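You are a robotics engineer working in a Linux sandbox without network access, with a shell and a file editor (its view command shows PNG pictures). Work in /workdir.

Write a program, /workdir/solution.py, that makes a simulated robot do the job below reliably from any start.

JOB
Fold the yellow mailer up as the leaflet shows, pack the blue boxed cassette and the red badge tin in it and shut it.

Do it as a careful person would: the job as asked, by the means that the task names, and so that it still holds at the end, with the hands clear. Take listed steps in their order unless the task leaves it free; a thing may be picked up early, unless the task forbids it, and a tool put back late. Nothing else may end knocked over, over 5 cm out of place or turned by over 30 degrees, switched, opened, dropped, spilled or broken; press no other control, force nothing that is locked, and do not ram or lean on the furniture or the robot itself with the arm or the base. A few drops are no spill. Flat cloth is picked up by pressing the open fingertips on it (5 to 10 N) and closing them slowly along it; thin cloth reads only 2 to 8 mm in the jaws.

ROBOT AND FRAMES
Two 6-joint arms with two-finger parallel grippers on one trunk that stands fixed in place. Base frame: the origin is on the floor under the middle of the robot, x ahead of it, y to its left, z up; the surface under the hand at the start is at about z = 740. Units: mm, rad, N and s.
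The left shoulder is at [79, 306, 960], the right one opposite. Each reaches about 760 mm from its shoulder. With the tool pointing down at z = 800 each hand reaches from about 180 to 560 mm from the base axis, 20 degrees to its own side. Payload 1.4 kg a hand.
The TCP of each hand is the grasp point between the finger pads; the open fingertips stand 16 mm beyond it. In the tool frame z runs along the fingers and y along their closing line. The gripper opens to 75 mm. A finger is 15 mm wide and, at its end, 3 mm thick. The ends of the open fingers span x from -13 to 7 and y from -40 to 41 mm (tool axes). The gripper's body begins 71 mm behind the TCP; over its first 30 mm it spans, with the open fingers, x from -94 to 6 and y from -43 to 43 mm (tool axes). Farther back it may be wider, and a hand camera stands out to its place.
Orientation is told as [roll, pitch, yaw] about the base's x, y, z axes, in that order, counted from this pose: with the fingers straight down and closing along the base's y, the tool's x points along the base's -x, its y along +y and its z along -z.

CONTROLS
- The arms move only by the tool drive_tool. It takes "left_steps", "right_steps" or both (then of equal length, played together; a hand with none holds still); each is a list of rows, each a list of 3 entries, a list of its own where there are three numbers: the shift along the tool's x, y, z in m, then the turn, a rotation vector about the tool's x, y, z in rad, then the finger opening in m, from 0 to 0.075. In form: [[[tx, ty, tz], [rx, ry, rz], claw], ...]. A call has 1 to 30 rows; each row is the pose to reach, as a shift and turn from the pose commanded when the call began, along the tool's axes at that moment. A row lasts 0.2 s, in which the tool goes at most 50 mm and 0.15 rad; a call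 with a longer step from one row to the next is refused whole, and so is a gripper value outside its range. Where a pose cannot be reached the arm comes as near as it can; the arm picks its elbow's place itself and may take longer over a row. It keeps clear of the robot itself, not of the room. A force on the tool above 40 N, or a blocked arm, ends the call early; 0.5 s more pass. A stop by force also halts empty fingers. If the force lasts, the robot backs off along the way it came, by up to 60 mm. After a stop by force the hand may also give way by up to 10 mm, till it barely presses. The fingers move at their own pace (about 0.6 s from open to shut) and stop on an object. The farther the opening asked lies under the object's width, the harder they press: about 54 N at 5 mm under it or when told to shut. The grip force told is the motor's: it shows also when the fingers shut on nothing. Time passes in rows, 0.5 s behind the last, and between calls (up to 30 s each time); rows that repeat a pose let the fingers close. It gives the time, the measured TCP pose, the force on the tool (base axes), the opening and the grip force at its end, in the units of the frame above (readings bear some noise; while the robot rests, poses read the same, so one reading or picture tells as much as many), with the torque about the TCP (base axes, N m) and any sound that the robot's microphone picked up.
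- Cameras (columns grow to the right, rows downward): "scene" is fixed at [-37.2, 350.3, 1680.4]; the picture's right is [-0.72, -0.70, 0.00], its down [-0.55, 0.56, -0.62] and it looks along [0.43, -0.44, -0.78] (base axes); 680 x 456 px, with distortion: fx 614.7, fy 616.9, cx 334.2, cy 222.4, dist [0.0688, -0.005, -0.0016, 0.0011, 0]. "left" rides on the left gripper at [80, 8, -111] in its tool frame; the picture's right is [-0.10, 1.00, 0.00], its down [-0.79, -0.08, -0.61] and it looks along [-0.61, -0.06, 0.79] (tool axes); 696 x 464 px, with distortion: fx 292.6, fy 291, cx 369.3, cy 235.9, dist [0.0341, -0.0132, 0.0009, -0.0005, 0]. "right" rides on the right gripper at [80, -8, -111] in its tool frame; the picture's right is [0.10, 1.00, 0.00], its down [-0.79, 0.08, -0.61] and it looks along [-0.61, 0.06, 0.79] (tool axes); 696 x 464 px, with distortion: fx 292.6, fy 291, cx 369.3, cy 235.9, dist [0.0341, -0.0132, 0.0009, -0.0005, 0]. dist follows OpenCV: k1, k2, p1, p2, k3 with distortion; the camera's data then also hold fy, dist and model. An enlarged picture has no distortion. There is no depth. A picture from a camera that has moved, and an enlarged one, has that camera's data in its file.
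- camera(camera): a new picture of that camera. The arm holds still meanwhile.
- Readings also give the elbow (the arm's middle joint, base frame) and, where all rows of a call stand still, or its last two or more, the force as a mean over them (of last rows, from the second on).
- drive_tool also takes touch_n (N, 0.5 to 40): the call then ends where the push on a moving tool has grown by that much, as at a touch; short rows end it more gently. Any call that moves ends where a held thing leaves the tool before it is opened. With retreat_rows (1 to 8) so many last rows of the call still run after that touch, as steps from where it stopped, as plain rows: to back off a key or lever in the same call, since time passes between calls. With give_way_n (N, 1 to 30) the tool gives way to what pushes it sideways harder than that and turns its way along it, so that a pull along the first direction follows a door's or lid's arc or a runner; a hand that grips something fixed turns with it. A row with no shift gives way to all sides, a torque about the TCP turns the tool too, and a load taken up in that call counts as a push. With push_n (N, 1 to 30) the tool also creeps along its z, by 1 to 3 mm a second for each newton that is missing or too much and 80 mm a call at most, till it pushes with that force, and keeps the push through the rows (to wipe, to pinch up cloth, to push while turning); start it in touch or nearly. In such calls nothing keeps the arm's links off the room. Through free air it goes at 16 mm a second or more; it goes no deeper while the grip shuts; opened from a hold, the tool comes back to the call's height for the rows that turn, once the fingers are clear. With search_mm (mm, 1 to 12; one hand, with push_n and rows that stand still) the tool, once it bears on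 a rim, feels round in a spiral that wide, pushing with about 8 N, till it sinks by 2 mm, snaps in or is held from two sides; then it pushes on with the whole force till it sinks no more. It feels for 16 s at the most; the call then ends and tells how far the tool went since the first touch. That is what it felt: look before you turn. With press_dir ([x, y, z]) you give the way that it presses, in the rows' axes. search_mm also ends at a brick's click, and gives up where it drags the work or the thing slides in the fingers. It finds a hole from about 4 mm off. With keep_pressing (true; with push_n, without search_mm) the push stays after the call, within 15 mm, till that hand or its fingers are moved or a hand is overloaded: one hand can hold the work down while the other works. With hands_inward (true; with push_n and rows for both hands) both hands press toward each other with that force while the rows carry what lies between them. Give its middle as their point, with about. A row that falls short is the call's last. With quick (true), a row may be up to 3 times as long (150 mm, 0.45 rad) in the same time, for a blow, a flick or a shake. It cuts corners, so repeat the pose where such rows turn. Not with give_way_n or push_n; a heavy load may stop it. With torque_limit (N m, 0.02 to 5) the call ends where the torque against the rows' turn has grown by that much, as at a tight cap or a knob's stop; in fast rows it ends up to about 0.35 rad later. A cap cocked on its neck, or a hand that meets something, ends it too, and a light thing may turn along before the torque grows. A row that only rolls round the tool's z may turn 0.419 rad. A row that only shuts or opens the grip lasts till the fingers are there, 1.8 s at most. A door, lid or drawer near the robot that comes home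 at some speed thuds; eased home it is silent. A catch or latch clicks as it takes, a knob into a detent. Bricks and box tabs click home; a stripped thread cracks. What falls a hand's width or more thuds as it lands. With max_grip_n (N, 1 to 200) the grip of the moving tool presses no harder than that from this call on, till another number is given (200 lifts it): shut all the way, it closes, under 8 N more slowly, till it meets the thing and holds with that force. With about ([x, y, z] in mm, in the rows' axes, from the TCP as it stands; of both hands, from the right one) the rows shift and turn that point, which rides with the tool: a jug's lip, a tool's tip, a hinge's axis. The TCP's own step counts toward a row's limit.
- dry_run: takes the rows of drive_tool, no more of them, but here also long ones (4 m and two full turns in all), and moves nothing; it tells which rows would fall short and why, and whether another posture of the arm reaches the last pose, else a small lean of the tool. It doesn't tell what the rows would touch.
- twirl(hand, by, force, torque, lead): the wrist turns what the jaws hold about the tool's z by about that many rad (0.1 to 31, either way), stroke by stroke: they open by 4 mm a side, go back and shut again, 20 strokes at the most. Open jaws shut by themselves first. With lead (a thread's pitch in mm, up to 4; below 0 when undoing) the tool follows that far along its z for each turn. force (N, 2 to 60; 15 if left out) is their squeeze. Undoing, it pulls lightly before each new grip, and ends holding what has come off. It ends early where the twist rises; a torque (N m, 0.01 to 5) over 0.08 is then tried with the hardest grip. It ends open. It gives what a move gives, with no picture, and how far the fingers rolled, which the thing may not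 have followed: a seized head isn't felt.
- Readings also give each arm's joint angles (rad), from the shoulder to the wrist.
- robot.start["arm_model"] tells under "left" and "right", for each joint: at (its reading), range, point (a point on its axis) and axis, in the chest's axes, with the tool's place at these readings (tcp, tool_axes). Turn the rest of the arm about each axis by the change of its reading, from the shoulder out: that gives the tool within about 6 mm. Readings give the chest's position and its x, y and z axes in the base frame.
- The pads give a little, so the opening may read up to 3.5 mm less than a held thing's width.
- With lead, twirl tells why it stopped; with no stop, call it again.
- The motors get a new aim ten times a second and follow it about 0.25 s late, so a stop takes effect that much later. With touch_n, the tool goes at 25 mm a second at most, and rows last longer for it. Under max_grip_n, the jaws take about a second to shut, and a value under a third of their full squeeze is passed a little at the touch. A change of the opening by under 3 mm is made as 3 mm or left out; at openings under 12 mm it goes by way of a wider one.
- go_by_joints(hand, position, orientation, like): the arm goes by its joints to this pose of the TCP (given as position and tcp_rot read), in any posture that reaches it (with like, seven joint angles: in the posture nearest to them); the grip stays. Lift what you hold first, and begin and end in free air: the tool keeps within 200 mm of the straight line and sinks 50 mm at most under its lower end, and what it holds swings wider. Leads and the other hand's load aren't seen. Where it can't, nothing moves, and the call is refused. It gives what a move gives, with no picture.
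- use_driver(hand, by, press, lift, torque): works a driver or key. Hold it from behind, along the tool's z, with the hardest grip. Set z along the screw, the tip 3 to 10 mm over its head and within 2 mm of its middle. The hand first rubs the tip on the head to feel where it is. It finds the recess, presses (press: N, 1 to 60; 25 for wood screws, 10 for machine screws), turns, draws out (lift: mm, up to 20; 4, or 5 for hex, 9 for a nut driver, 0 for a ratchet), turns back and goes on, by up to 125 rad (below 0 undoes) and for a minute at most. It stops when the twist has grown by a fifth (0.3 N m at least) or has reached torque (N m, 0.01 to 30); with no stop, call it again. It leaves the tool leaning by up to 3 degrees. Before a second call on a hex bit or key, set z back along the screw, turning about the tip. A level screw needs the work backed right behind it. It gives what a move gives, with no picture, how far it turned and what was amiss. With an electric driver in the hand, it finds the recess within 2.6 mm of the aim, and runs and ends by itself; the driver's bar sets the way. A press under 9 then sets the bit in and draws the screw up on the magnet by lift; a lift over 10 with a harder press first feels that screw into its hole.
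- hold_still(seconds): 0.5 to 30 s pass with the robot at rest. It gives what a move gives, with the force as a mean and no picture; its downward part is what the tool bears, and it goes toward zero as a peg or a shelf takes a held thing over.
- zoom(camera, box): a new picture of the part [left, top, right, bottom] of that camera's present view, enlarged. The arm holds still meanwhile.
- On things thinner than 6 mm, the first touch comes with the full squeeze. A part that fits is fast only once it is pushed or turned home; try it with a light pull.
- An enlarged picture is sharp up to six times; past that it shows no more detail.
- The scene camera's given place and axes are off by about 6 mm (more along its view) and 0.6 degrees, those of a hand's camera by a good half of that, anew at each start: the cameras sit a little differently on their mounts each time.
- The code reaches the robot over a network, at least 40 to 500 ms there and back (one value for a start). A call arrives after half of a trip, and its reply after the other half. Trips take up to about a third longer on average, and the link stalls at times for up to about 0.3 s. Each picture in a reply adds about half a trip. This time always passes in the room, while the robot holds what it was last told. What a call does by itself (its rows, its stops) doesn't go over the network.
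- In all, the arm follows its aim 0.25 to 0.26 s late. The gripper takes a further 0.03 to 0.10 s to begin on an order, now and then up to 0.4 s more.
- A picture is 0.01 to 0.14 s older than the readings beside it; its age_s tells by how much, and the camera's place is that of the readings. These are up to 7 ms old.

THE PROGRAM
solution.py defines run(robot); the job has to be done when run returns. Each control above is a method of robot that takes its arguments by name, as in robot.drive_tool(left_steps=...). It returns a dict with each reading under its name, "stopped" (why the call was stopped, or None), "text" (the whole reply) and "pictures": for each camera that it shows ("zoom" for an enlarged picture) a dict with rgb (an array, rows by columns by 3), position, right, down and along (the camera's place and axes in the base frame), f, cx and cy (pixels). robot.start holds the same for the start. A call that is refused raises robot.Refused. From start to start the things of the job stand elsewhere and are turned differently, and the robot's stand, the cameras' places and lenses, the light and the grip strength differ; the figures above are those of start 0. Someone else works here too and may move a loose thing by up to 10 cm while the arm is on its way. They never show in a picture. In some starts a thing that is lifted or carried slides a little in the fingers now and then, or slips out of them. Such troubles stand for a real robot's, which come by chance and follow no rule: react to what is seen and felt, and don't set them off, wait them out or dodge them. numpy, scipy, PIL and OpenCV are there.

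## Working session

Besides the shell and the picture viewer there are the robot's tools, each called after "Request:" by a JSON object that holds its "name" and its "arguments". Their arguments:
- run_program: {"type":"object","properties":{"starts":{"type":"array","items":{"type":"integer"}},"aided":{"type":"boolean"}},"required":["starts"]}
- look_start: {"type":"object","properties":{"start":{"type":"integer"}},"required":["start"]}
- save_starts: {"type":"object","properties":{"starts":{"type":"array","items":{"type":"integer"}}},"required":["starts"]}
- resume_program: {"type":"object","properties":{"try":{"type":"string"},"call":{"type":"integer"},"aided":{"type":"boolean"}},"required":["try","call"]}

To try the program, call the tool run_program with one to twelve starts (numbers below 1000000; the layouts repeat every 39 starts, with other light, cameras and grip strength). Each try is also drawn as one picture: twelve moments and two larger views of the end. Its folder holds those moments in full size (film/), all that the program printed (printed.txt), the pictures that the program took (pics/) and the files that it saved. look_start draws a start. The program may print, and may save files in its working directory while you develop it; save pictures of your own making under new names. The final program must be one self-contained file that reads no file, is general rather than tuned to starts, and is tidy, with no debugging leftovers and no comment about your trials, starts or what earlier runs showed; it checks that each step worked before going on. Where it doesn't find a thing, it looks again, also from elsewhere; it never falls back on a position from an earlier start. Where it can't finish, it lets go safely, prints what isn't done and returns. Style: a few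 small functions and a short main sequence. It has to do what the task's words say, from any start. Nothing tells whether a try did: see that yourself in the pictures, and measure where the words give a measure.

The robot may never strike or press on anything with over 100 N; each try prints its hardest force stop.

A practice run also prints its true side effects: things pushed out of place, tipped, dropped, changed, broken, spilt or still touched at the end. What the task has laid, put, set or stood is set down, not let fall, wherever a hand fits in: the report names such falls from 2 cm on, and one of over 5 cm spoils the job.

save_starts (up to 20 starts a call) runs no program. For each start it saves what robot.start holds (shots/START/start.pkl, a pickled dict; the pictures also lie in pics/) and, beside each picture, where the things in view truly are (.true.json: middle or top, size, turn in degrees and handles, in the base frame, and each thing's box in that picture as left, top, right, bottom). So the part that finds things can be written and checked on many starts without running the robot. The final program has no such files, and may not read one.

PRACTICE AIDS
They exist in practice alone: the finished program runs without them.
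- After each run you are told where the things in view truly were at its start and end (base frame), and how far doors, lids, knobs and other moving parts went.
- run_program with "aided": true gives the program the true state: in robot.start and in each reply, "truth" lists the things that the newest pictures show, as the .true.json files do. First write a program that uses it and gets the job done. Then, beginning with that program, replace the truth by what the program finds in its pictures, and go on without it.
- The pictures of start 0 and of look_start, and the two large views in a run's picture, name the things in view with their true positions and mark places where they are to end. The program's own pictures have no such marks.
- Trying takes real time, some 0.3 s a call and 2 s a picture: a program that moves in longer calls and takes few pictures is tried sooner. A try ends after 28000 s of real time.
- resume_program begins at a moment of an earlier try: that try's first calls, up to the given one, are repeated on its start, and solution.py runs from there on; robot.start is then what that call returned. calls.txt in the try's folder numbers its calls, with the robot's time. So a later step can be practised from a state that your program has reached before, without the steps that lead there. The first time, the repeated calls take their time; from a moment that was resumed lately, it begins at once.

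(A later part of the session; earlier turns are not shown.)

```bash
cd /workdir; cat dev/c_rig.py dev/e_pack.py
```

```text
# ---------------------------------------------------------------- moving and looking

HANDS = ('left', 'right')
SIDE = {'left': 1, 'right': -1}
OTHER = {'left': 'right', 'right': 'left'}


def pose_at(spot, hand, point, lean=0, pitch=0, yaw=0, finger=0):
    """The tool pose with the fingertips at a point (ahead, to the hand's own side, up) from spot.

    The hand leans to its own side, pitches toward its camera and yaws inward. With finger, the point
    is not between the tips but so far toward the outer one.
    """
    s = SIDE[hand]
    return (spot @ shift(point[0], s * point[1], point[2]) @ turn(Z, -s * yaw) @ turn(X, -s * lean)
            @ turn(Y, -pitch) @ frame(TOOL_DOWN) @ shift(-1.5, -s * finger, -TIP))


class Rig:
    """The robot, driven in true poses."""

    def __init__(self, robot):
        self.robot, self.world, self.clicks = robot, World(robot.start), 0
        self.note(robot.start)
        self.command = dict(self.joints)
        self.opening = {h: 75.0 for h in HANDS}
        self.carrying, self.holder, self.places = None, None, {}

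    def note(self, reply):
        self.reply = reply
        self.clicks += str(reply.get('heard')).count('click')
        self.gaps = {h: reply[h + '_finger_gap'] for h in HANDS}
        self.joints = {h: chain.solve(read_pose(reply, h), np.degrees(reply[h + '_joint angles'])[JOINTS])[0]
                       for h, chain in self.world.chains.items()}

    def pose(self, hand):
        return self.world.tool(hand, self.joints[hand])

    def tip(self, hand):
        return carry(self.pose(hand), (1.5, 0, TIP))

    def aim(self, hand):
        return self.world.tool(hand, self.command[hand])

    def readings_for(self, hand, pose, near):
        """The joint readings at which the tool truly has this pose."""
        offsets = self.world.x[self.world.OFFSETS[hand]]
        for first in (near, self.command[hand]):
            q, miss = self.world.chains[hand].solve(pose, first + offsets)
            if miss < 1:
                return q - offsets
        raise Failed(f'the {hand} hand cannot reach {np.round(pose[:3, 3])}')

    def play(self, tracks, **options):
        """Plays rows of (joint readings, opening) for one hand or both. Tells why it stopped, if it did."""
        chains = self.world.chains
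        while len(next(iter(tracks.values()))):
            leap = np.array([apart(chains[h].pose(self.command[h]), chains[h].pose(t[0][0])) for h, t in tracks.items()])
            count, steps = int((leap / (45, 8)).max()), {}
            tracks = {h: [(q, t[0][1]) for q in np.linspace(self.command[h], t[0][0], count + 2)[1:-1]] + t
                      for h, t in tracks.items()}
            for hand, track in tracks.items():
                moves = [inv(chains[hand].pose(self.command[hand])) @ chains[hand].pose(q) for q, _ in track[:30]]
                steps[hand + '_steps'] = [[(t[:3, 3] / 1000).tolist(), np.radians(rotvec(t)).tolist(), gap / 1000]
                                          for t, (_, gap) in zip(moves, track)]
                self.command[hand], self.opening[hand] = track[:30][-1]
            self.note(self.robot.drive_tool(**steps, **options))
            stopped, done = self.reply['stopped'], 30
            short = [h for h in tracks if f'{h} hand out of reach' in self.reply['text']]
            self.command.update({h: self.joints[h] for h in (tracks if stopped else short)})
            if stopped and 'held thing' in stopped and not self.carrying:
                done = 1 + np.argmin(sum(abs(np.array([q for q, _ in t[:30]]) - self.joints[h]).sum(1) for h, t in tracks.items()))
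            elif stopped and not {'touch_n', 'push_n'} & set(options):
                raise Failed(stopped)
            elif stopped or short:
                return stopped or 'out of reach'
            tracks = {h: t[done:] for h, t in tracks.items()}
        return None

    def move(self, speed=25, rest=0, left=None, right=None, **options):
        """Straight moves through waypoints, each a pose or (pose, opening); speed is in mm a row."""
        routes = {h: r if isinstance(r, list) else [r] for h, r in zip(HANDS, (left, right)) if r is not None}
        now = {h: (self.aim(h), self.opening[h]) for h in routes}
        tracks = {h: [] for h in routes}
        for k in range(max(map(len, routes.values()))):
            goals = {h: r[min(k, len(r) - 1)] for h, r in routes.items()}
            goals = {h: g if isinstance(g, tuple) else (g, now[h][1]) for h, g in goals.items()}
            spans = np.array([apart(now[h][0], goals[h][0]) for h in routes])
            count = int(np.ceil(max(spans[:, 0].max() / speed, spans[:, 1].max() / min(7, 0.6 * speed), 0.01)))
            for h, track in tracks.items():
                (a, gap_a), (b, gap_b) = now[h], goals[h]
                for part in np.arange(1, count + 1) / count:
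                    q = self.readings_for(h, between(a, b, part), track[-1][0] if track else self.command[h])
                    track.append((q, gap_a + (gap_b - gap_a) * part))
            now = goals
        return self.play({h: t + t[-1:] * rest for h, t in tracks.items()}, **options)

    def swing(self, left=None, right=None):
        """Goes through free air, joint by joint, to a pose or (pose, opening)."""
        goals = {h: g if isinstance(g, tuple) else (g, self.opening[h])
                 for h, g in zip(HANDS, (left, right)) if g is not None}
        ends = {h: self.readings_for(h, g[0], self.world.chains[h].zero) for h, g in goals.items()}
        count = 2
        for h, end in ends.items():
            poses = [self.world.chains[h].pose(q) for q in np.linspace(self.command[h], end, 11)]
            count = max(count, int(np.ceil(10 * (np.array([apart(*p) for p in zip(poses, poses[1:])]) / (42, 7.5)).max())))
        self.play({h: [(q, goals[h][1]) for q in np.linspace(self.command[h], end, count + 1)[1:]]
                   for h, end in ends.items()}, **({} if self.carrying else {'max_grip_n': 200}))
        for h in ends:
            distance, angle = apart(self.pose(h), self.aim(h))
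            if distance > 12 or angle > 5:
                self.command[h] = self.joints[h]

    def settle(self, hand, pose, within=2, gain=0.5):
        """Creeps on till the tool is at the pose. In free air it overshoots; against a load the gain may be 1."""
        for _ in range(3):
            error = pose[:3, 3] - self.pose(hand)[:3, 3]
            if np.linalg.norm(error) < within:
                break
            self.move(rest=1, **{hand: shift(*np.clip(gain * error, -12, 12)) @ self.aim(hand)})

    def track(self, left, right):
        """Takes both hands through poses against a load; each leads by as much as it has trailed so far."""
        leads = {h: np.zeros(3) for h in HANDS}
        for goals in zip(left, right):
            self.move(speed=8, rest=1, **{h: (shift(*leads[h]) @ pose, opening) for h, (pose, opening) in zip(HANDS, goals)})
            for h, (pose, _) in zip(HANDS, goals):
                leads[h] = np.clip(leads[h] + 0.8 * (pose[:3, 3] - self.pose(h)[:3, 3]), -22, 22)

    def press(self, hand, force, route=None, rest=7, **options):
        """Presses straight down, on the spot or along a route."""
        self.holder = hand if options.get('keep_pressing') else self.holder
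        self.move(rest=rest, push_n=force, press_dir=(-self.aim(hand)[2, :3]).tolist(),
                  **{hand: self.aim(hand) if route is None else route}, **options)

    def wait(self, seconds):
        for part in np.diff([*range(0, seconds, 30), seconds]):
            self.note(self.robot.hold_still(seconds=int(part)))

    def rebase(self, hand):
        """Pressing shifts the commanded pose by an unknown amount; this sets it anew, in free air."""
        pose = self.world.chains[hand].pose(self.joints[hand])
        self.command[hand] = self.joints[hand]
        angles = Rotation.from_matrix(pose[:3, :3] @ TOOL_DOWN).as_euler('xyz')
        self.note(self.robot.go_by_joints(hand=hand, position=pose[:3, 3].tolist(), orientation=angles.tolist()))

    def spot(self):
        """The mailer's frame, turned by quarter turns so that its x points away from the robot."""
        return self.world.box() @ turn(Z, -90 * np.round(self.world.x[2] / 90))

    def view(self, camera, reply=None):
        reply = reply or self.robot.camera(camera=camera)
        self.clicks += str(reply.get('heard')).count('click')
        return self.world.masked(View(camera, reply['pictures'][camera], self.joints, self.gaps))

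    def look(self, *cameras):
        return self.world.locate([self.view(c) for c in cameras])


# ---------------------------------------------------------------- tin and cassette

PICKER = {'cassette': 'left', 'tin': 'right'}
FLOOR = TABLE + 2 * HALF_CARD


def aside(rig, hand):
    """A pose that leaves all the room in front of the robot to the other arm."""
    return pose_at(shift(330, 0, TABLE), hand, (0, 370, 170), lean=10, pitch=10), 75


def seek(rig, name):
    """Finds the tin or the cassette from close above it, if need be after looking from elsewhere."""
    hand = PICKER[name]
    rig.swing(**{OTHER[hand]: aside(rig, OTHER[hand])})
    lookouts = [(x, SIDE[hand] * y) for y in (300, 470, 170) for x in (340, 470)]
    last = rig.places.get(name)
    for _ in range(12):
        x, y = lookouts.pop(0) if last is None else last[:2, 3]
        rig.swing(**{hand: (raised(hand, pose_at(shift(max(x - 25, 300), y, TABLE), hand, (0, 0, 0)), 135), 75)})
        overlap, posture, last = find_thing(rig.world, rig.view(hand), name)
        trace('seek', name, round(overlap, 2), posture, None if last is None else (last[:2, 3], rotvec(last)[2:]), truly(name))
        if overlap > 0.7 and np.linalg.norm(last[:2, 3] - (x, y)) < 40:
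            rig.places[name] = last
            return posture, last
        if overlap < 0.3:
            last = None
            if not lookouts:
                break
    raise Failed(f'the {name} is not to be seen')


def take(rig, name, grip, width):
    """Shuts the fingers from above on the tin or the cassette; grip gives the pose for the place where it is."""
    hand = PICKER[name]
    for _ in range(3):
        posture, place = seek(rig, name)
        come_down(rig, hand, shift(z=22) @ grip(place), 75, 55)
        lag = rig.aim(hand) @ inv(shift(z=30) @ grip(place))
        overlap, _, there = find_thing(rig.world, rig.view(hand), name)
        trace('closer', name, round(overlap, 2), None if there is None else (there[:2, 3], rotvec(there)[2:]), truly(name))
        if overlap > 0.3 and apart(there, place)[0] < 18:
            place = there if overlap > 0.8 else place
            break
        let_up(rig, hand, height=55)
    rig.move(speed=12, rest=1, **{hand: lag @ grip(place)})
    rig.settle(hand, grip(place))
    rig.move(rest=8, max_grip_n=25, **{hand: (rig.aim(hand), 0)})
    watch(rig, 'grasped', hand)
    if abs(rig.gaps[hand] - width) > 4:
        raise Failed(f'the fingers missed the {name}')
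    rig.carrying = name
    return grip(place)


def is_packed(rig, name, height):
    """Looks from above whether the tin or the cassette lies flat in the box."""
    hand = PICKER[name]
    rig.swing(**{hand: (pose_at(rig.spot(), hand, (-22, 10, 125), lean=-12, yaw=90), 75)})
    overlap, posture, place = find_thing(rig.world, rig.view(hand), name, height)
    trace('packed?', name, round(overlap, 2), posture, None if place is None else (place[:2, 3], rotvec(place)[2:]), truly(name))
    rig.move(**{hand: shift(y=110 * SIDE[hand]) @ rig.aim(hand)})
    stand_back(rig, hand)
    survey(rig, hand)
    return overlap > 0.45 and posture == 'flat' and all(abs(carry(inv(rig.world.box()), place[:3, 3]))[:2] < (60, 40))


def tin_grip(place, yaw=50):
    return pose_at(place, 'right', (0, 0, 5), yaw=yaw)


def park_tin(rig, beyond):
    """Moves the tin to the right where it takes up room that the folding needs."""
    if seek(rig, 'tin')[1][1, 3] < beyond + 15:
        return
    take(rig, 'tin', tin_grip, 49)
    start, move = rig.aim('right'), shift(y=beyond - rig.places['tin'][1, 3])
    rig.move(speed=15, rest=1, right=[shift(z=10) @ start, shift(z=10) @ move @ start, move @ start])
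    rig.carrying, rig.places['tin'] = None, move @ rig.places['tin']
    rig.move(rest=3, right=(move @ start, 75))
    rig.move(right=shift(z=80) @ move @ start)
    if seek(rig, 'tin')[1][1, 3] > beyond + 20:
        raise Failed('the tin slipped from the fingers')


def carry_box(rig, goal):
    """Takes the box by its right wall to a new place."""
    if is_at(rig, goal, (14, 6)):
        return
    hold_wall(rig, 'right')
    rig.swing(left=aside(rig, 'left'))
    rig.rebase('right')
    move, grip = goal @ inv(rig.world.box()), rig.aim('right')
    rig.move(speed=15, rest=1, right=[shift(z=5) @ grip, shift(z=5) @ move @ grip, shift(z=-2) @ move @ grip])
    rig.move(rest=3, right=(rig.aim('right'), 32))
    rig.move(right=raised('right', rig.aim('right'), 75))
    follow(rig, move, *HANDS)
    if not is_at(rig, goal, (22, 8)):
        raise Failed('the box slipped from the fingers')


def pack_cassette(rig):
    """Stands the cassette on its edge at the back wall and lets it down flat along the front finger."""
    hand = 'left'
    if rig.places['cassette'] is None and is_packed(rig, 'cassette', FLOOR):
        return
    grip, spot = take(rig, 'cassette', lambda place: pose_at(place, hand, (0, 0, 54), yaw=90), 16), rig.spot()
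    rig.places['cassette'] = None

    def standing(ahead, height, tilt):
        return spot @ shift(ahead, 0, height) @ turn(Y, -tilt) @ pose_at(np.eye(4), hand, (0, 0, 46), yaw=90)

    def letting(ahead, height, tilt, opening):
        return pose_at(spot, hand, (ahead, 0, height), lean=-tilt, yaw=90, finger=-opening / 2), opening
    rig.move(speed=15, left=[shift(z=30) @ grip, raised(hand, grip, 75), standing(5, 78, 12)])
    rig.settle(hand, standing(5, 78, 12))
    rig.move(speed=10, rest=1, left=[standing(22, 40, 20), standing(34, 14, 25), standing(42, 10, 25)])
    rig.press(hand, 4, rest=6)
    watch(rig, 'stood', hand)
    rig.rebase(hand)
    rig.carrying = None
    rig.move(speed=4, rest=1, left=[letting(13, 42, 25, 20), letting(-2, 33, 18, 40), letting(-18, 26, 10, 48),
                                    letting(-33, 24, 2, 50)])
    rig.move(left=[letting(-26, 70, 5, 50), letting(-36, 110, 12, 50)])
    if not is_packed(rig, 'cassette', FLOOR):
        raise Failed('the cassette does not lie flat in the box')


def pack_tin(rig):
    hand = 'right'
    if rig.places['tin'] is None and is_packed(rig, 'tin', FLOOR + 17):
        return
    grip, rig.places['tin'] = take(rig, 'tin', tin_grip, 49), None
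    goal = tin_grip(rig.spot() @ shift(3, 0, HALF_CARD + 17), 90)
    rig.move(speed=20, right=[shift(z=30) @ grip, raised(hand, grip, 80), shift(-5, 0, 62) @ goal])
    rig.settle(hand, shift(-5, 0, 62) @ goal)
    rig.move(speed=10, rest=1, right=shift(z=6) @ goal)
    rig.press(hand, 4, rest=6)
    watch(rig, 'stood', hand)
    rig.carrying = None
    rig.move(rest=4, right=(rig.aim(hand), 62))
    let_up(rig, hand, height=80)
    if not is_packed(rig, 'tin', FLOOR + 17):
        raise Failed('the tin is not in the box')


# ---------------------------------------------------------------- the lid

CUP = 45


def lid_spot(rig):
    """Like spot, but on the lid's crease with z along the lid."""
    return rig.world.panels()['lid'] @ shift(y=114.8) @ turn(X, -90) @ turn(Z, 90)


def wing_pose(spot, hand, out, forward, opening, turned=0):
    """The pose with the front fingertip so far out from a wing's crease and in front of the lid."""
    swung = turn(Z, SIDE[hand] * turned, (0, 72 * SIDE[hand], 0))
    yaw = np.interp(out, (-20, 14, 85), (90, 82, 72))
    return pose_at(spot @ swung, hand, (-forward, 72 + out, 52), yaw=yaw, pitch=65, finger=-opening / 2), opening


def twist_wing(rig, hand):
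    """Gives a wing its first bend between both fingers, so that the loose lid is not pushed away."""
    spot = lid_spot(rig)
    rig.swing(**{hand: wing_pose(spot, hand, 85, 25, 50)})
    rig.move(speed=15, rest=1, **{hand: wing_pose(spot, hand, 14, 25, 50)})
    rig.move(rest=4, **{hand: wing_pose(spot, hand, 14, 3, 6)})
    rig.move(speed=8, rest=15, **{hand: [wing_pose(spot, hand, 14, 3, 6, a) for a in np.linspace(12, 92, 7)]})
    watch(rig, 'twisted', hand)
    rig.move(speed=12, **{hand: [wing_pose(spot, hand, 18, 12, 30, 75), wing_pose(spot, hand, 25, 20, 45, 45),
                                 wing_pose(spot, hand, 85, 20, 45, 35)]})
    rig.world.expect(('wing', MAILER_SIDE[hand]), 45, 10)
    rig.world.doubt(2 + NAMES.index('lid'), 4)
    stand_back(rig, hand)
    survey(rig, hand, moved=(3, 3, 1))


def squeeze_wing(rig, hand, gap):
    """Pushes a wing round with the front finger and squeezes it against the lid, which the other finger backs."""
    spot, name = lid_spot(rig), ('wing', MAILER_SIDE[hand])

    def holding(radius, angle):
        out, forward = behind(radius, angle)
        return wing_pose(spot, hand, out, forward, max(forward, 0) + 16)
    first = rig.world.angle(name) - 25
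    rig.swing(**{hand: holding(85, min(first, 25))})
    rig.move(speed=15, **{hand: holding(42, first)})
    rig.settle(hand, holding(42, first)[0])
    rig.move(speed=8, rest=1, **{hand: [holding(np.interp(a, (30, 90), (42, 36)), a) for a in np.linspace(first, 135, 8)[1:]]})
    rig.settle(hand, holding(36, 135)[0], gain=1)
    lag = rig.aim(hand) @ inv(holding(36, 135)[0])
    rig.move(speed=5, rest=6, max_grip_n=30, **{hand: (lag @ wing_pose(spot, hand, -33, gap - 1.5, gap)[0], gap)})
    rig.wait(10)
    watch(rig, 'squeezed', hand)
    rig.move(speed=10, **{hand: [holding(36, a) for a in (135, 110, 85)] + [wing_pose(spot, hand, 90, 36, 56)]})
    rig.world.expect(name, 95, 8)
    rig.world.doubt(2 + NAMES.index('lid'), 8)
    stand_back(rig, hand)
    survey(rig, hand, moved=(4, 4, 2))


def fold_wing(rig, hand):
    name = ('wing', MAILER_SIDE[hand])
    if rig.world.angle(name) > 88:
        return
    hold_wall(rig, OTHER[hand], -34, 36)
    for _ in range(3):
        if rig.world.angle(name) < 25:
            twist_wing(rig, hand)
    set_crease(rig, name, lambda angle: squeeze_wing(rig, hand, 3 + 33 * np.sin(np.radians(angle))), 156, 88, 95)
    release_wall(rig, OTHER[hand])


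def back_up(rig, hand):
    """Sets the closed fingertips behind the back wall, under the open lid."""
    def tip(ahead, out, height, tilt=22):
        place = rig.spot() @ shift(ahead, SIDE[hand] * out, height) @ turn(Y, tilt) @ turn(X, -58 * SIDE[hand])
        return pose_at(place, hand, (0, 0, 0), yaw=35)
    rig.swing(**{hand: (tip(60, 160, 100, 0), 0)})
    rig.move(**{hand: [tip(75, 120, 35, 12), tip(75, 70, 24), tip(75, 33, 24)]})
    rig.settle(hand, tip(75, 33, 24))
    rig.move(speed=8, rest=2, **{hand: shift(x=-20) @ rig.aim(hand)})


def on_lid(lid, along, off=0):
    """A point by the lid, seen from the side: ahead of the box's middle, and up."""
    return (54, 60.8) + polar(along, 90 + lid) + polar(off, lid)


def cupping(spot, point, tilt, yaw, opening, finger=-0.5):
    """The left hand's pose with its front fingertip at a point, tilted toward the robot."""
    place = spot @ shift(point[0], -18, point[1]) @ turn(Y, -tilt) @ turn(X, -14)
    return pose_at(place, 'left', (0, 0, 0), yaw=yaw, finger=finger * opening), opening


def guiding(spot, lid, tuck, tilt, yaw, opening):
    """The pose that holds lid and tuck flap at these angles.

    At first the front finger's slope bears on the flap's rim; later its tip is on the flap and the other on the lid.
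    """
    slope, crease = lid + tuck, on_lid(lid, 104.7)
    if slope < 100:
        point = crease + polar(55.7, 90 + slope) - polar(11, 90 + max(slope, 72)) + polar(1.4, slope) + polar(6, tilt)
    else:
        along = (CUP * np.cos(np.radians(max(lid - tilt, 0))) - 2) / np.sin(np.radians(tuck))
        point = crease + polar(1.4, slope) + polar(along, 90 + slope)
    return cupping(spot, point, tilt, yaw, opening)


def tuck_in(rig):
    """Folds the tuck flap and brings lid and flap down between the left fingers, while the right ones back the box."""
    back_up(rig, 'right')
    survey(rig, 'left', moved=(5, 5, 3))
    backing = shift(*rig.tip('right') - carry(rig.aim('right'), (1.5, 0, TIP)) - X) @ rig.aim('right')
    spot, lid, tuck = rig.spot(), rig.world.angle('lid') + rig.world.angle('back') - 90, rig.world.angle('tuck')
    corners = np.array([(lid, tuck, 34, 128, 36), (lid, 92, 34, 128, 36), (-10, 102, 26, 112, 55), (8, 102, -2, 90, 72),
                        (22, 104, 0, 90, CUP), (45, 112, 12, 90, CUP), (68, 119, 18, 90, CUP)])
    corners[:, 0] = np.maximum(corners[:, 0], lid)
    path = np.concatenate([np.linspace(a, b, n + 1)[1:] for a, b, n in zip(corners, corners[1:], (5, 3, 3, 3, 4, 4))])
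    first = guiding(spot, *corners[0])[0]
    rig.swing(left=(shift(-20, 15, 35) @ first, 36))
    rig.move(left=shift(z=15) @ first)
    rig.settle('left', shift(z=15) @ first)
    rig.world.expect('lid', 15, 15)
    rig.world.expect('tuck', 62, 10)
    rig.track([guiding(spot, *row) for row in path],
              [(shift(*np.interp(row[0], (-22, -5), (0, 1)) * np.array([0, 16, 28])) @ backing, 0) for row in path])
    watch(rig, 'cupped', 'left')


def lower_lid(rig):
    tuck_in(rig)
    spot = rig.spot()
    rig.move(speed=6, rest=1, left=[cupping(spot, on_lid(a, 62, 0), tilt, 90, 70, 0.5) for a, tilt in ((78, 6), (87, 0))])
    watch(rig, 'low', 'left')
    rig.press('left', 12, rest=25)
    watch(rig, 'shut', 'left')
    let_up(rig, 'left', height=60)
    backing = rig.aim('right')
    rig.move(right=[shift(20, -40, 0) @ backing, shift(10, -120, 30) @ turn(Y, -15, rig.tip('right')) @ backing])
    rig.world.expect('lid', 88, 6)
    rig.world.expect('tuck', 88, 6)
    stand_back(rig, *HANDS)
    survey(rig, *HANDS)


def shut_lid(rig):
    """Lowers the lid and presses it home; the height of the fingertips tells whether it is right down."""
    stand_back(rig, *HANDS)
    survey(rig, *HANDS, moved=(3, 3, 1))
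    if rig.world.angle('lid') < 72:
        lower_lid(rig)
    if rig.world.angle('lid') < 72:
        raise Failed('the lid springs open')
    come_down(rig, 'left', pose_at(rig.spot(), 'left', (-28, 0, 78), lean=10), 0, 50)
    rig.press('left', 18, rest=50)
    watch(rig, 'home', 'left')
    height = rig.tip('left')[2] - TABLE
    let_up(rig, 'left', height=70)
    rig.world.expect('lid', 90 - 0.7 * (height - 62), 6)
    stand_back(rig, *HANDS)
    rig.wait(5)
    survey(rig, *HANDS)
    if height > 69 or rig.world.angle('lid') < 83:
        raise Failed('the lid does not stay right down')
```

```bash
cd /workdir; cat dev/f_main.py dev/dbg.py
```

```text
# ---------------------------------------------------------------- the job

def find_mailer(rig):
    """Looks for the mailer with both hands, if need be from other places and all over the table."""
    rig.world.doubt(np.arange(3), (8, 8, 4))
    for out, height in ((180, 160), (260, 230), (130, 200)):
        stand_back(rig, *HANDS, out=out, height=height)
        views = [rig.view(hand) for hand in HANDS]
        if rig.world.locate(views):
            return
        rig.world.search(views + [rig.view('scene')], 200, 180)
        if rig.world.locate(views):
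            return
    raise Failed('the mailer is not to be seen')


def look_round(rig):
    """Finds the things, and learns the arms' errors by looking at the blank from several poses."""
    world, views = rig.world, [rig.view(camera, rig.robot.start) for camera in ('scene', *HANDS)]
    world.x[0] = 400
    world.search(views, 200, 180)
    if not world.locate(views):
        find_mailer(rig)
    for name in PICKER:
        overlap, _, place = max((find_thing(world, view, name) for view in views), key=lambda match: match[0])
        rig.places[name] = place if overlap > 0.3 else None
    for lean, yaw, out, height in ((0, 10, 130, 125), (25, 70, 140, 100), (-5, 0, 125, 90)):
        rig.swing(**{h: pose_at(shift(*world.box()[:3, 3]), h, (-20, out, height), lean=lean) @ turn(Z, SIDE[h] * yaw)
                     for h in HANDS})
        views = [rig.view(hand) for hand in HANDS]
        for view in views:
            world.fit_fingertips(view)
        if not world.locate(views):
            find_mailer(rig)
        trace('calibrated', world.x[19:31], world.x[31:43])


def make_room(rig):
    """Chooses where to work: on the table, within reach and clear of the cassette's stand."""
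    stand, tin = (seek(rig, name)[1][:2, 3] for name in PICKER)
    ahead = max(375, min(rig.world.x[0], tin[0]) - 25)
    middle, last = min(-110, stand[1] - 375), min(-55, stand[1] - 405)
    for name, (x, y, yaw) in {'strips': (ahead - 45, middle, -90), 'walls': (ahead, middle + 45, 180),
                              'sides': (min(ahead, 395), last, -90), 'packing': (385, min(0, stand[1] - 235), -90),
                              'lid': (385, 0, -90)}.items():
        rig.places[name] = shift(x, y, TABLE + HALF_CARD) @ turn(Z, yaw)
    park_tin(rig, min(middle - 300, last - 280))
    find_mailer(rig)


def let_go(rig):
    """Sets down what is carried, opens the fingers and draws both hands back."""
    rig.command = dict(rig.joints)
    carried, rig.carrying = rig.carrying, None
    if carried and rig.gaps[PICKER[carried]] > 10:
        hand = PICKER[carried]
        rig.move(speed=5, touch_n=6, **{hand: shift(z=TABLE - rig.tip(hand)[2]) @ rig.aim(hand)})
    for hand in sorted(HANDS, key=lambda hand: hand == rig.holder):
        rig.move(rest=3, **{hand: (rig.aim(hand), min(rig.gaps[hand] + 22, 75) if rig.gaps[hand] > 1 else 0)})
        if rig.tip(hand)[2] < TABLE + 130:
            rig.move(speed=15, **{hand: between(raised(hand, rig.aim(hand), 100), rig.aim(hand) @ shift(z=-100), 0.5)})
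        rig.rebase(hand)


STEPS = [
    ('finding the things', look_round),
    ('making room', make_room),
    ('lifting the side strips', lambda rig: lift_flaps(rig, rig.places['strips'], {('inner', 1): 0, ('inner', -1): 0})),
    ('lifting the ends', lambda rig: lift_flaps(rig, rig.places['walls'], {'front': -35, 'tuck': -10})),
    ('raising the back wall', lambda rig: raise_wall(rig, 'back', 'right')),
    ('raising the front wall', lambda rig: raise_wall(rig, 'front', 'left')),
    ('turning the mailer', lambda rig: turn_box(rig, rig.places['sides'])),
    ('turning in the left ears', lambda rig: fold_ears(rig, 'left')),
    ('turning in the right ears', lambda rig: fold_ears(rig, 'right')),
    ('rolling the right wall', roll_right),
    ('rolling the left wall', roll_left),
    ('moving the box', lambda rig: carry_box(rig, rig.places['packing'])),
    ('packing the cassette', pack_cassette),
    ('packing the tin', pack_tin),
    ('moving the box to the middle', lambda rig: carry_box(rig, rig.places['lid'])),
    ('bending the left wing', lambda rig: fold_wing(rig, 'left')),
    ('bending the right wing', lambda rig: fold_wing(rig, 'right')),
    ('shutting the lid', shut_lid)]


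def attempt(rig, step):
    """Does a step, a few times over if it fails. Gives what went wrong last, or None."""
    problem = None
    for _ in range(5):
        try:
            if problem:
                let_go(rig)
                find_mailer(rig)
            return step(rig)
        except (Failed, rig.robot.Refused) as error:
            problem = str(error)
            trace('PROBLEM', problem, where())
    return problem


def run(robot):
    rig = Rig(robot)
    for k, (name, step) in enumerate(STEPS):
        trace('STEP', name)
        problem = attempt(rig, step)
        if problem:
            attempt(rig, let_go)
            print(f'Stopped: {problem}. Not done:', ', '.join(name for name, _ in STEPS[k:]))
            return


# ================================================================ development only
import pickle, copy, builtins, traceback, time
np.set_printoptions(suppress=True, precision=1, linewidth=220)
TRUTH, RIG, COUNT = {}, [], [0]
_LOG = open('log.txt', 'a') if __name__ != '__main__' else None
THINGS = ('yellow mailer', 'blue boxed cassette', 'red badge tin')
TNAME = {'front': 'front wall', 'back': 'back wall', 'lid': 'lid', 'tuck': 'tuck flap'}
for _s, _w in ((1, 'right'), (-1, 'left')):
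    TNAME.update({('front ear', _s): _w + ' front ear', ('back ear', _s): _w + ' back ear', ('wing', _s): _w + ' lid wing',
                  ('outer', _s): _w + ' outer wall', ('top', _s): _w + ' wall top', ('inner', _s): _w + ' inner wall'})


def log(*a):
    builtins.print(*a, file=_LOG, flush=True)


def print(*a):
    builtins.print(*a); log(*a)


def short(n):
    return n if isinstance(n, str) else {'front ear': 'fe', 'back ear': 'be'}.get(n[0], n[0][:3]) + ('R' if n[1] > 0 else 'L')


def overlay(world, view, scale=1):
    im = np.clip(view.rgb, 0, 255)
    im = (255 * (im / 255) ** 0.8).astype(np.uint8)
    if scale != 1: im = cv2.resize(im, None, fx=scale, fy=scale, interpolation=cv2.INTER_CUBIC)
    if not hasattr(view, 'pose'): view.pose = world.camera(view)
    _, _, pixels, across = world.edges(view, world.x)
    if len(pixels):
        off, hit = find_edges(view, pixels, across, np.full(len(pixels), 3.0))
        for p, o, h in zip(pixels, off, hit):
            cv2.circle(im, tuple(np.round((p + .5) * scale - .5).astype(int)), 1, (0, 0, 255) if h and abs(o) < 1.8 else (255, 0, 0), -1)
    cs, _ = cv2.findContours(view.mask, cv2.RETR_LIST, cv2.CHAIN_APPROX_SIMPLE)
    cv2.drawContours(im, [(c * scale).astype(np.int32) for c in cs], -1, (0, 160, 0), 1)
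    return im[..., ::-1]


def snapshot(rig):
    return ({k: v for k, v in rig.world.__dict__.items() if k != 'chains'},
            {k: v for k, v in rig.__dict__.items() if k not in ('robot', 'world', 'reply')})


def dump(name, what):
    with open(name, 'ab') as f: pickle.dump(what, f)


def loads(path):
    out = []
    with open(path, 'rb') as f:
        while True:
            try: out.append(pickle.load(f))
            except EOFError: return out


class Spy:
    def __init__(self, robot, n=0):
        self._r = robot; self.start = robot.start; self.n = n; self.Refused = robot.Refused; self.keep(robot.start)
    def keep(self, r):
        self.t = r.get('t') or self.__dict__.get('t', 0)
        if r.get('pictures'):
            self.fresh = {t['name'].replace('yellow mailer ', ''): t for t in r.get('truth', [])}
            TRUTH.update(self.fresh)
            for p in r['pictures'].values(): p['call'], p['truth'] = self.n, self.fresh
    def __getattr__(self, name):
        def call(**kw):
            if RIG: dump('states.pkl', (self.n, *snapshot(RIG[0])))
            self.n += 1
            try: r = getattr(self._r, name)(**kw)
            except self.Refused as e:
                log(f'   [{self.n}] {name} REFUSED', str(e)[:200]); raise
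            self.keep(r)
            odd = [l for l in r['text'].split('\n') if not l.startswith(('t:', 'left_', 'right_', 'chest', 'left joints', 'right joints', 'taken', 'stop')) and 'f, cx and cy' not in l]
            odd = [l for l in odd if not any(w in l for w in ('keeps pressing', 'pushes with', 'mean force', 'averaged'))]
            st = str(r['stopped'] or '').replace('stopped in ', '').replace('; the commanded pose is now the measured one', '').replace('(the readings are from after the stop)', '').replace('the force on the tool passed its limit at', 'FORCE')
            if odd or (st and 'held thing' not in st): log(f'   [{self.n}]', st, '|', ' / '.join(odd)[:300])
            return r
        return call


def where():
    import sys
    return ' < '.join(f'{f.name}:{f.lineno}' for f in traceback.extract_tb(sys.exc_info()[2])[::-1] if f.name not in ('<lambda>', 'call', 'attempt', 'play', '_p', 'move'))


def truly(name):
    t = TRUTH.get({'tin': THINGS[2], 'cassette': THINGS[1]}[name])
    return t and (t['centre'], t['yaw'], t['tilt'])


def trace(*a):
    rig = RIG[0]
    if a[0] == 'STEP':
        rig.step = [n for n, _ in STEPS].index(a[1])
    if a[0] in ('STEP', 'PROBLEM'):
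        dump('steps.pkl', (rig.robot.n, a[0], *snapshot(rig)))
        a += (f't={rig.robot.t}',)
    if a[0] == 'PROBLEM': a = (a[0], a[1][:60], *a[2:])
    log(f'[{rig.robot.n}]', *[round(float(v), 1) if isinstance(v, float) and abs(v) > 1 else v for v in a])


_view_init = View.__init__
def _vi(self, camera, picture, joints, gaps):
    _view_init(self, camera, picture, joints, gaps); self.args = (camera, {k: v for k, v in picture.items() if k != 'rgb'}, joints, gaps)
View.__init__ = _vi


_locate = World.locate
def _loc(W, views):
    before = copy.deepcopy({k: v for k, v in W.__dict__.items() if k != 'chains'})
    t0 = time.process_time()
    ok = _locate(W, views)
    t0 = time.process_time() - t0
    if not _LOG: return ok
    n = RIG[0].robot.n
    seen = {}
    for v in views: seen.update(v.args[1].get('truth', {}))
    dump('looks.pkl', (n, before, [v.args for v in views], W.x, ok))
    ims = [cv2.copyMakeBorder(i := overlay(W, v), 0, max(0, 464 - i.shape[0]), 0, 0, 0)[:464] for v in views]
    cv2.imwrite(f'fit{n:04d}.jpg', np.hstack(ims))
    s = f'[{n}] look {"".join(v.camera[0] for v in views)} {"" if ok else "NOT FOUND "}{W.shares} {t0:.0f}s box {W.x[:3].round()}'
    m = seen.get('yellow mailer')
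    if m:
        e = W.x[:3] - (*m['centre'][:2], m['yaw']); e[2] = (e[2] + 180) % 360 - 180
        s += f' err {e.round()}' + (f' TILT {m["tilt"]}' if m['tilt'] > 2 else '')
    for k, name in enumerate(NAMES[1:]):
        t, a = seen.get(TNAME[name]), W.angle(name)
        fresh = name in before['unsure']
        if t and abs(a - t['now']) > 6: s += f' {short(name)} {a:.0f}/{t["now"]:.0f}!'
        elif t and (fresh or abs(a - before['seen'][k]) > 4): s += f' {short(name)} {a:.0f}/{t["now"]:.0f}'
        elif not t and (fresh or abs(a - before['seen'][k]) > 4): s += f' {short(name)} {a:.0f}'
    log(s)
    return ok
World.locate = _loc


_play = Rig.play
def _p(self, tracks, **o):
    out = 'raised'
    try:
        out = _play(self, tracks, **o)
    finally:
        if _LOG:
            dump('moves.pkl', dict(n=self.robot.n, out=out, opts=o, command=dict(self.command), joints=dict(self.joints), raw={k: v for k, v in self.reply.items() if k not in ('pictures', 'truth')}, moved=list(tracks)))
    return out
Rig.play = _p


def watch(rig, tag, hand, cam=None):
    if not WATCH: return
    B = inv(rig.spot()); g = rig.gaps[hand] / 2
    rig.clicks += str(rig.robot.camera(camera=cam or hand).get('heard')).count('click')
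    f = rig.robot.fresh
    log(f'[{rig.robot.n}]', tag, hand[0], 'tips', carry(B @ rig.pose(hand), [(1.5, -g, TIP), (1.5, g, TIP)]).ravel().round(), 'lead', (carry(B @ rig.aim(hand), (0, 0, TIP)) - carry(B @ rig.pose(hand), (0, 0, TIP))).round(),
        'F', np.round(rig.reply[hand + '_ft_force']), 'gap', rig.gaps[hand],
        ' '.join(f'{short(n)}={f[TNAME[n]]["now"]:.0f}' for n in NAMES[1:] if TNAME[n] in f and abs(f[TNAME[n]]['now'] - rig.world.angle(n)) > 4),
        *[(k[:3], t['centre'], t['yaw'], t['tilt']) for k, t in f.items() if k in THINGS[1:] and tag in ('grasped', 'stood')])


WATCH, RESUME, LAST, ONCE = True, [], 99, False
_Rig, _run = Rig, run


def run(robot):
    global Rig, STEPS
    first = 0
    if RESUME:
        def d(c):
            return sum(abs(np.degrees(robot.start[h + '_joint angles'])[JOINTS] - c[1][3]['joints'][h]).sum() for h in HANDS)
        cands = [(r, s) for r, n in RESUME for s in loads(f'/workdir/runs/{r}/steps.pkl') if s[0] == n][::-1]
        name, (n, kind, w, r) = min(cands, key=d)
        start = pickle.load(open(f'/workdir/runs/{name}/start.pkl', 'rb'))
        spy = Spy(robot, n); spy.start = start
        rig = _Rig(spy); rig.world.__dict__.update(w); rig.__dict__.update(r); rig.reply = robot.start
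        first = rig.step
        log('resumed', name, n, kind, round(d((name, (n, kind, w, r))), 1))
    else:
        spy = Spy(robot); start = robot.start; rig = _Rig(spy); kind = 'STEP'
    pickle.dump(start, open('start.pkl', 'wb'))
    RIG.append(rig)
    try:
        if kind == 'PROBLEM':
            let_go(rig); find_mailer(rig)
        for k, (name, step) in list(enumerate(STEPS))[first:LAST + 1]:
            trace('STEP', name)
            problem = attempt(rig, step) if not ONCE else step(rig)
            if problem:
                attempt(rig, let_go)
                print(f'Stopped: {problem}. Not done:', name)
                return
        print('DONE', rig.robot.t)
    except Exception:
        print(traceback.format_exc()[-300:])
```

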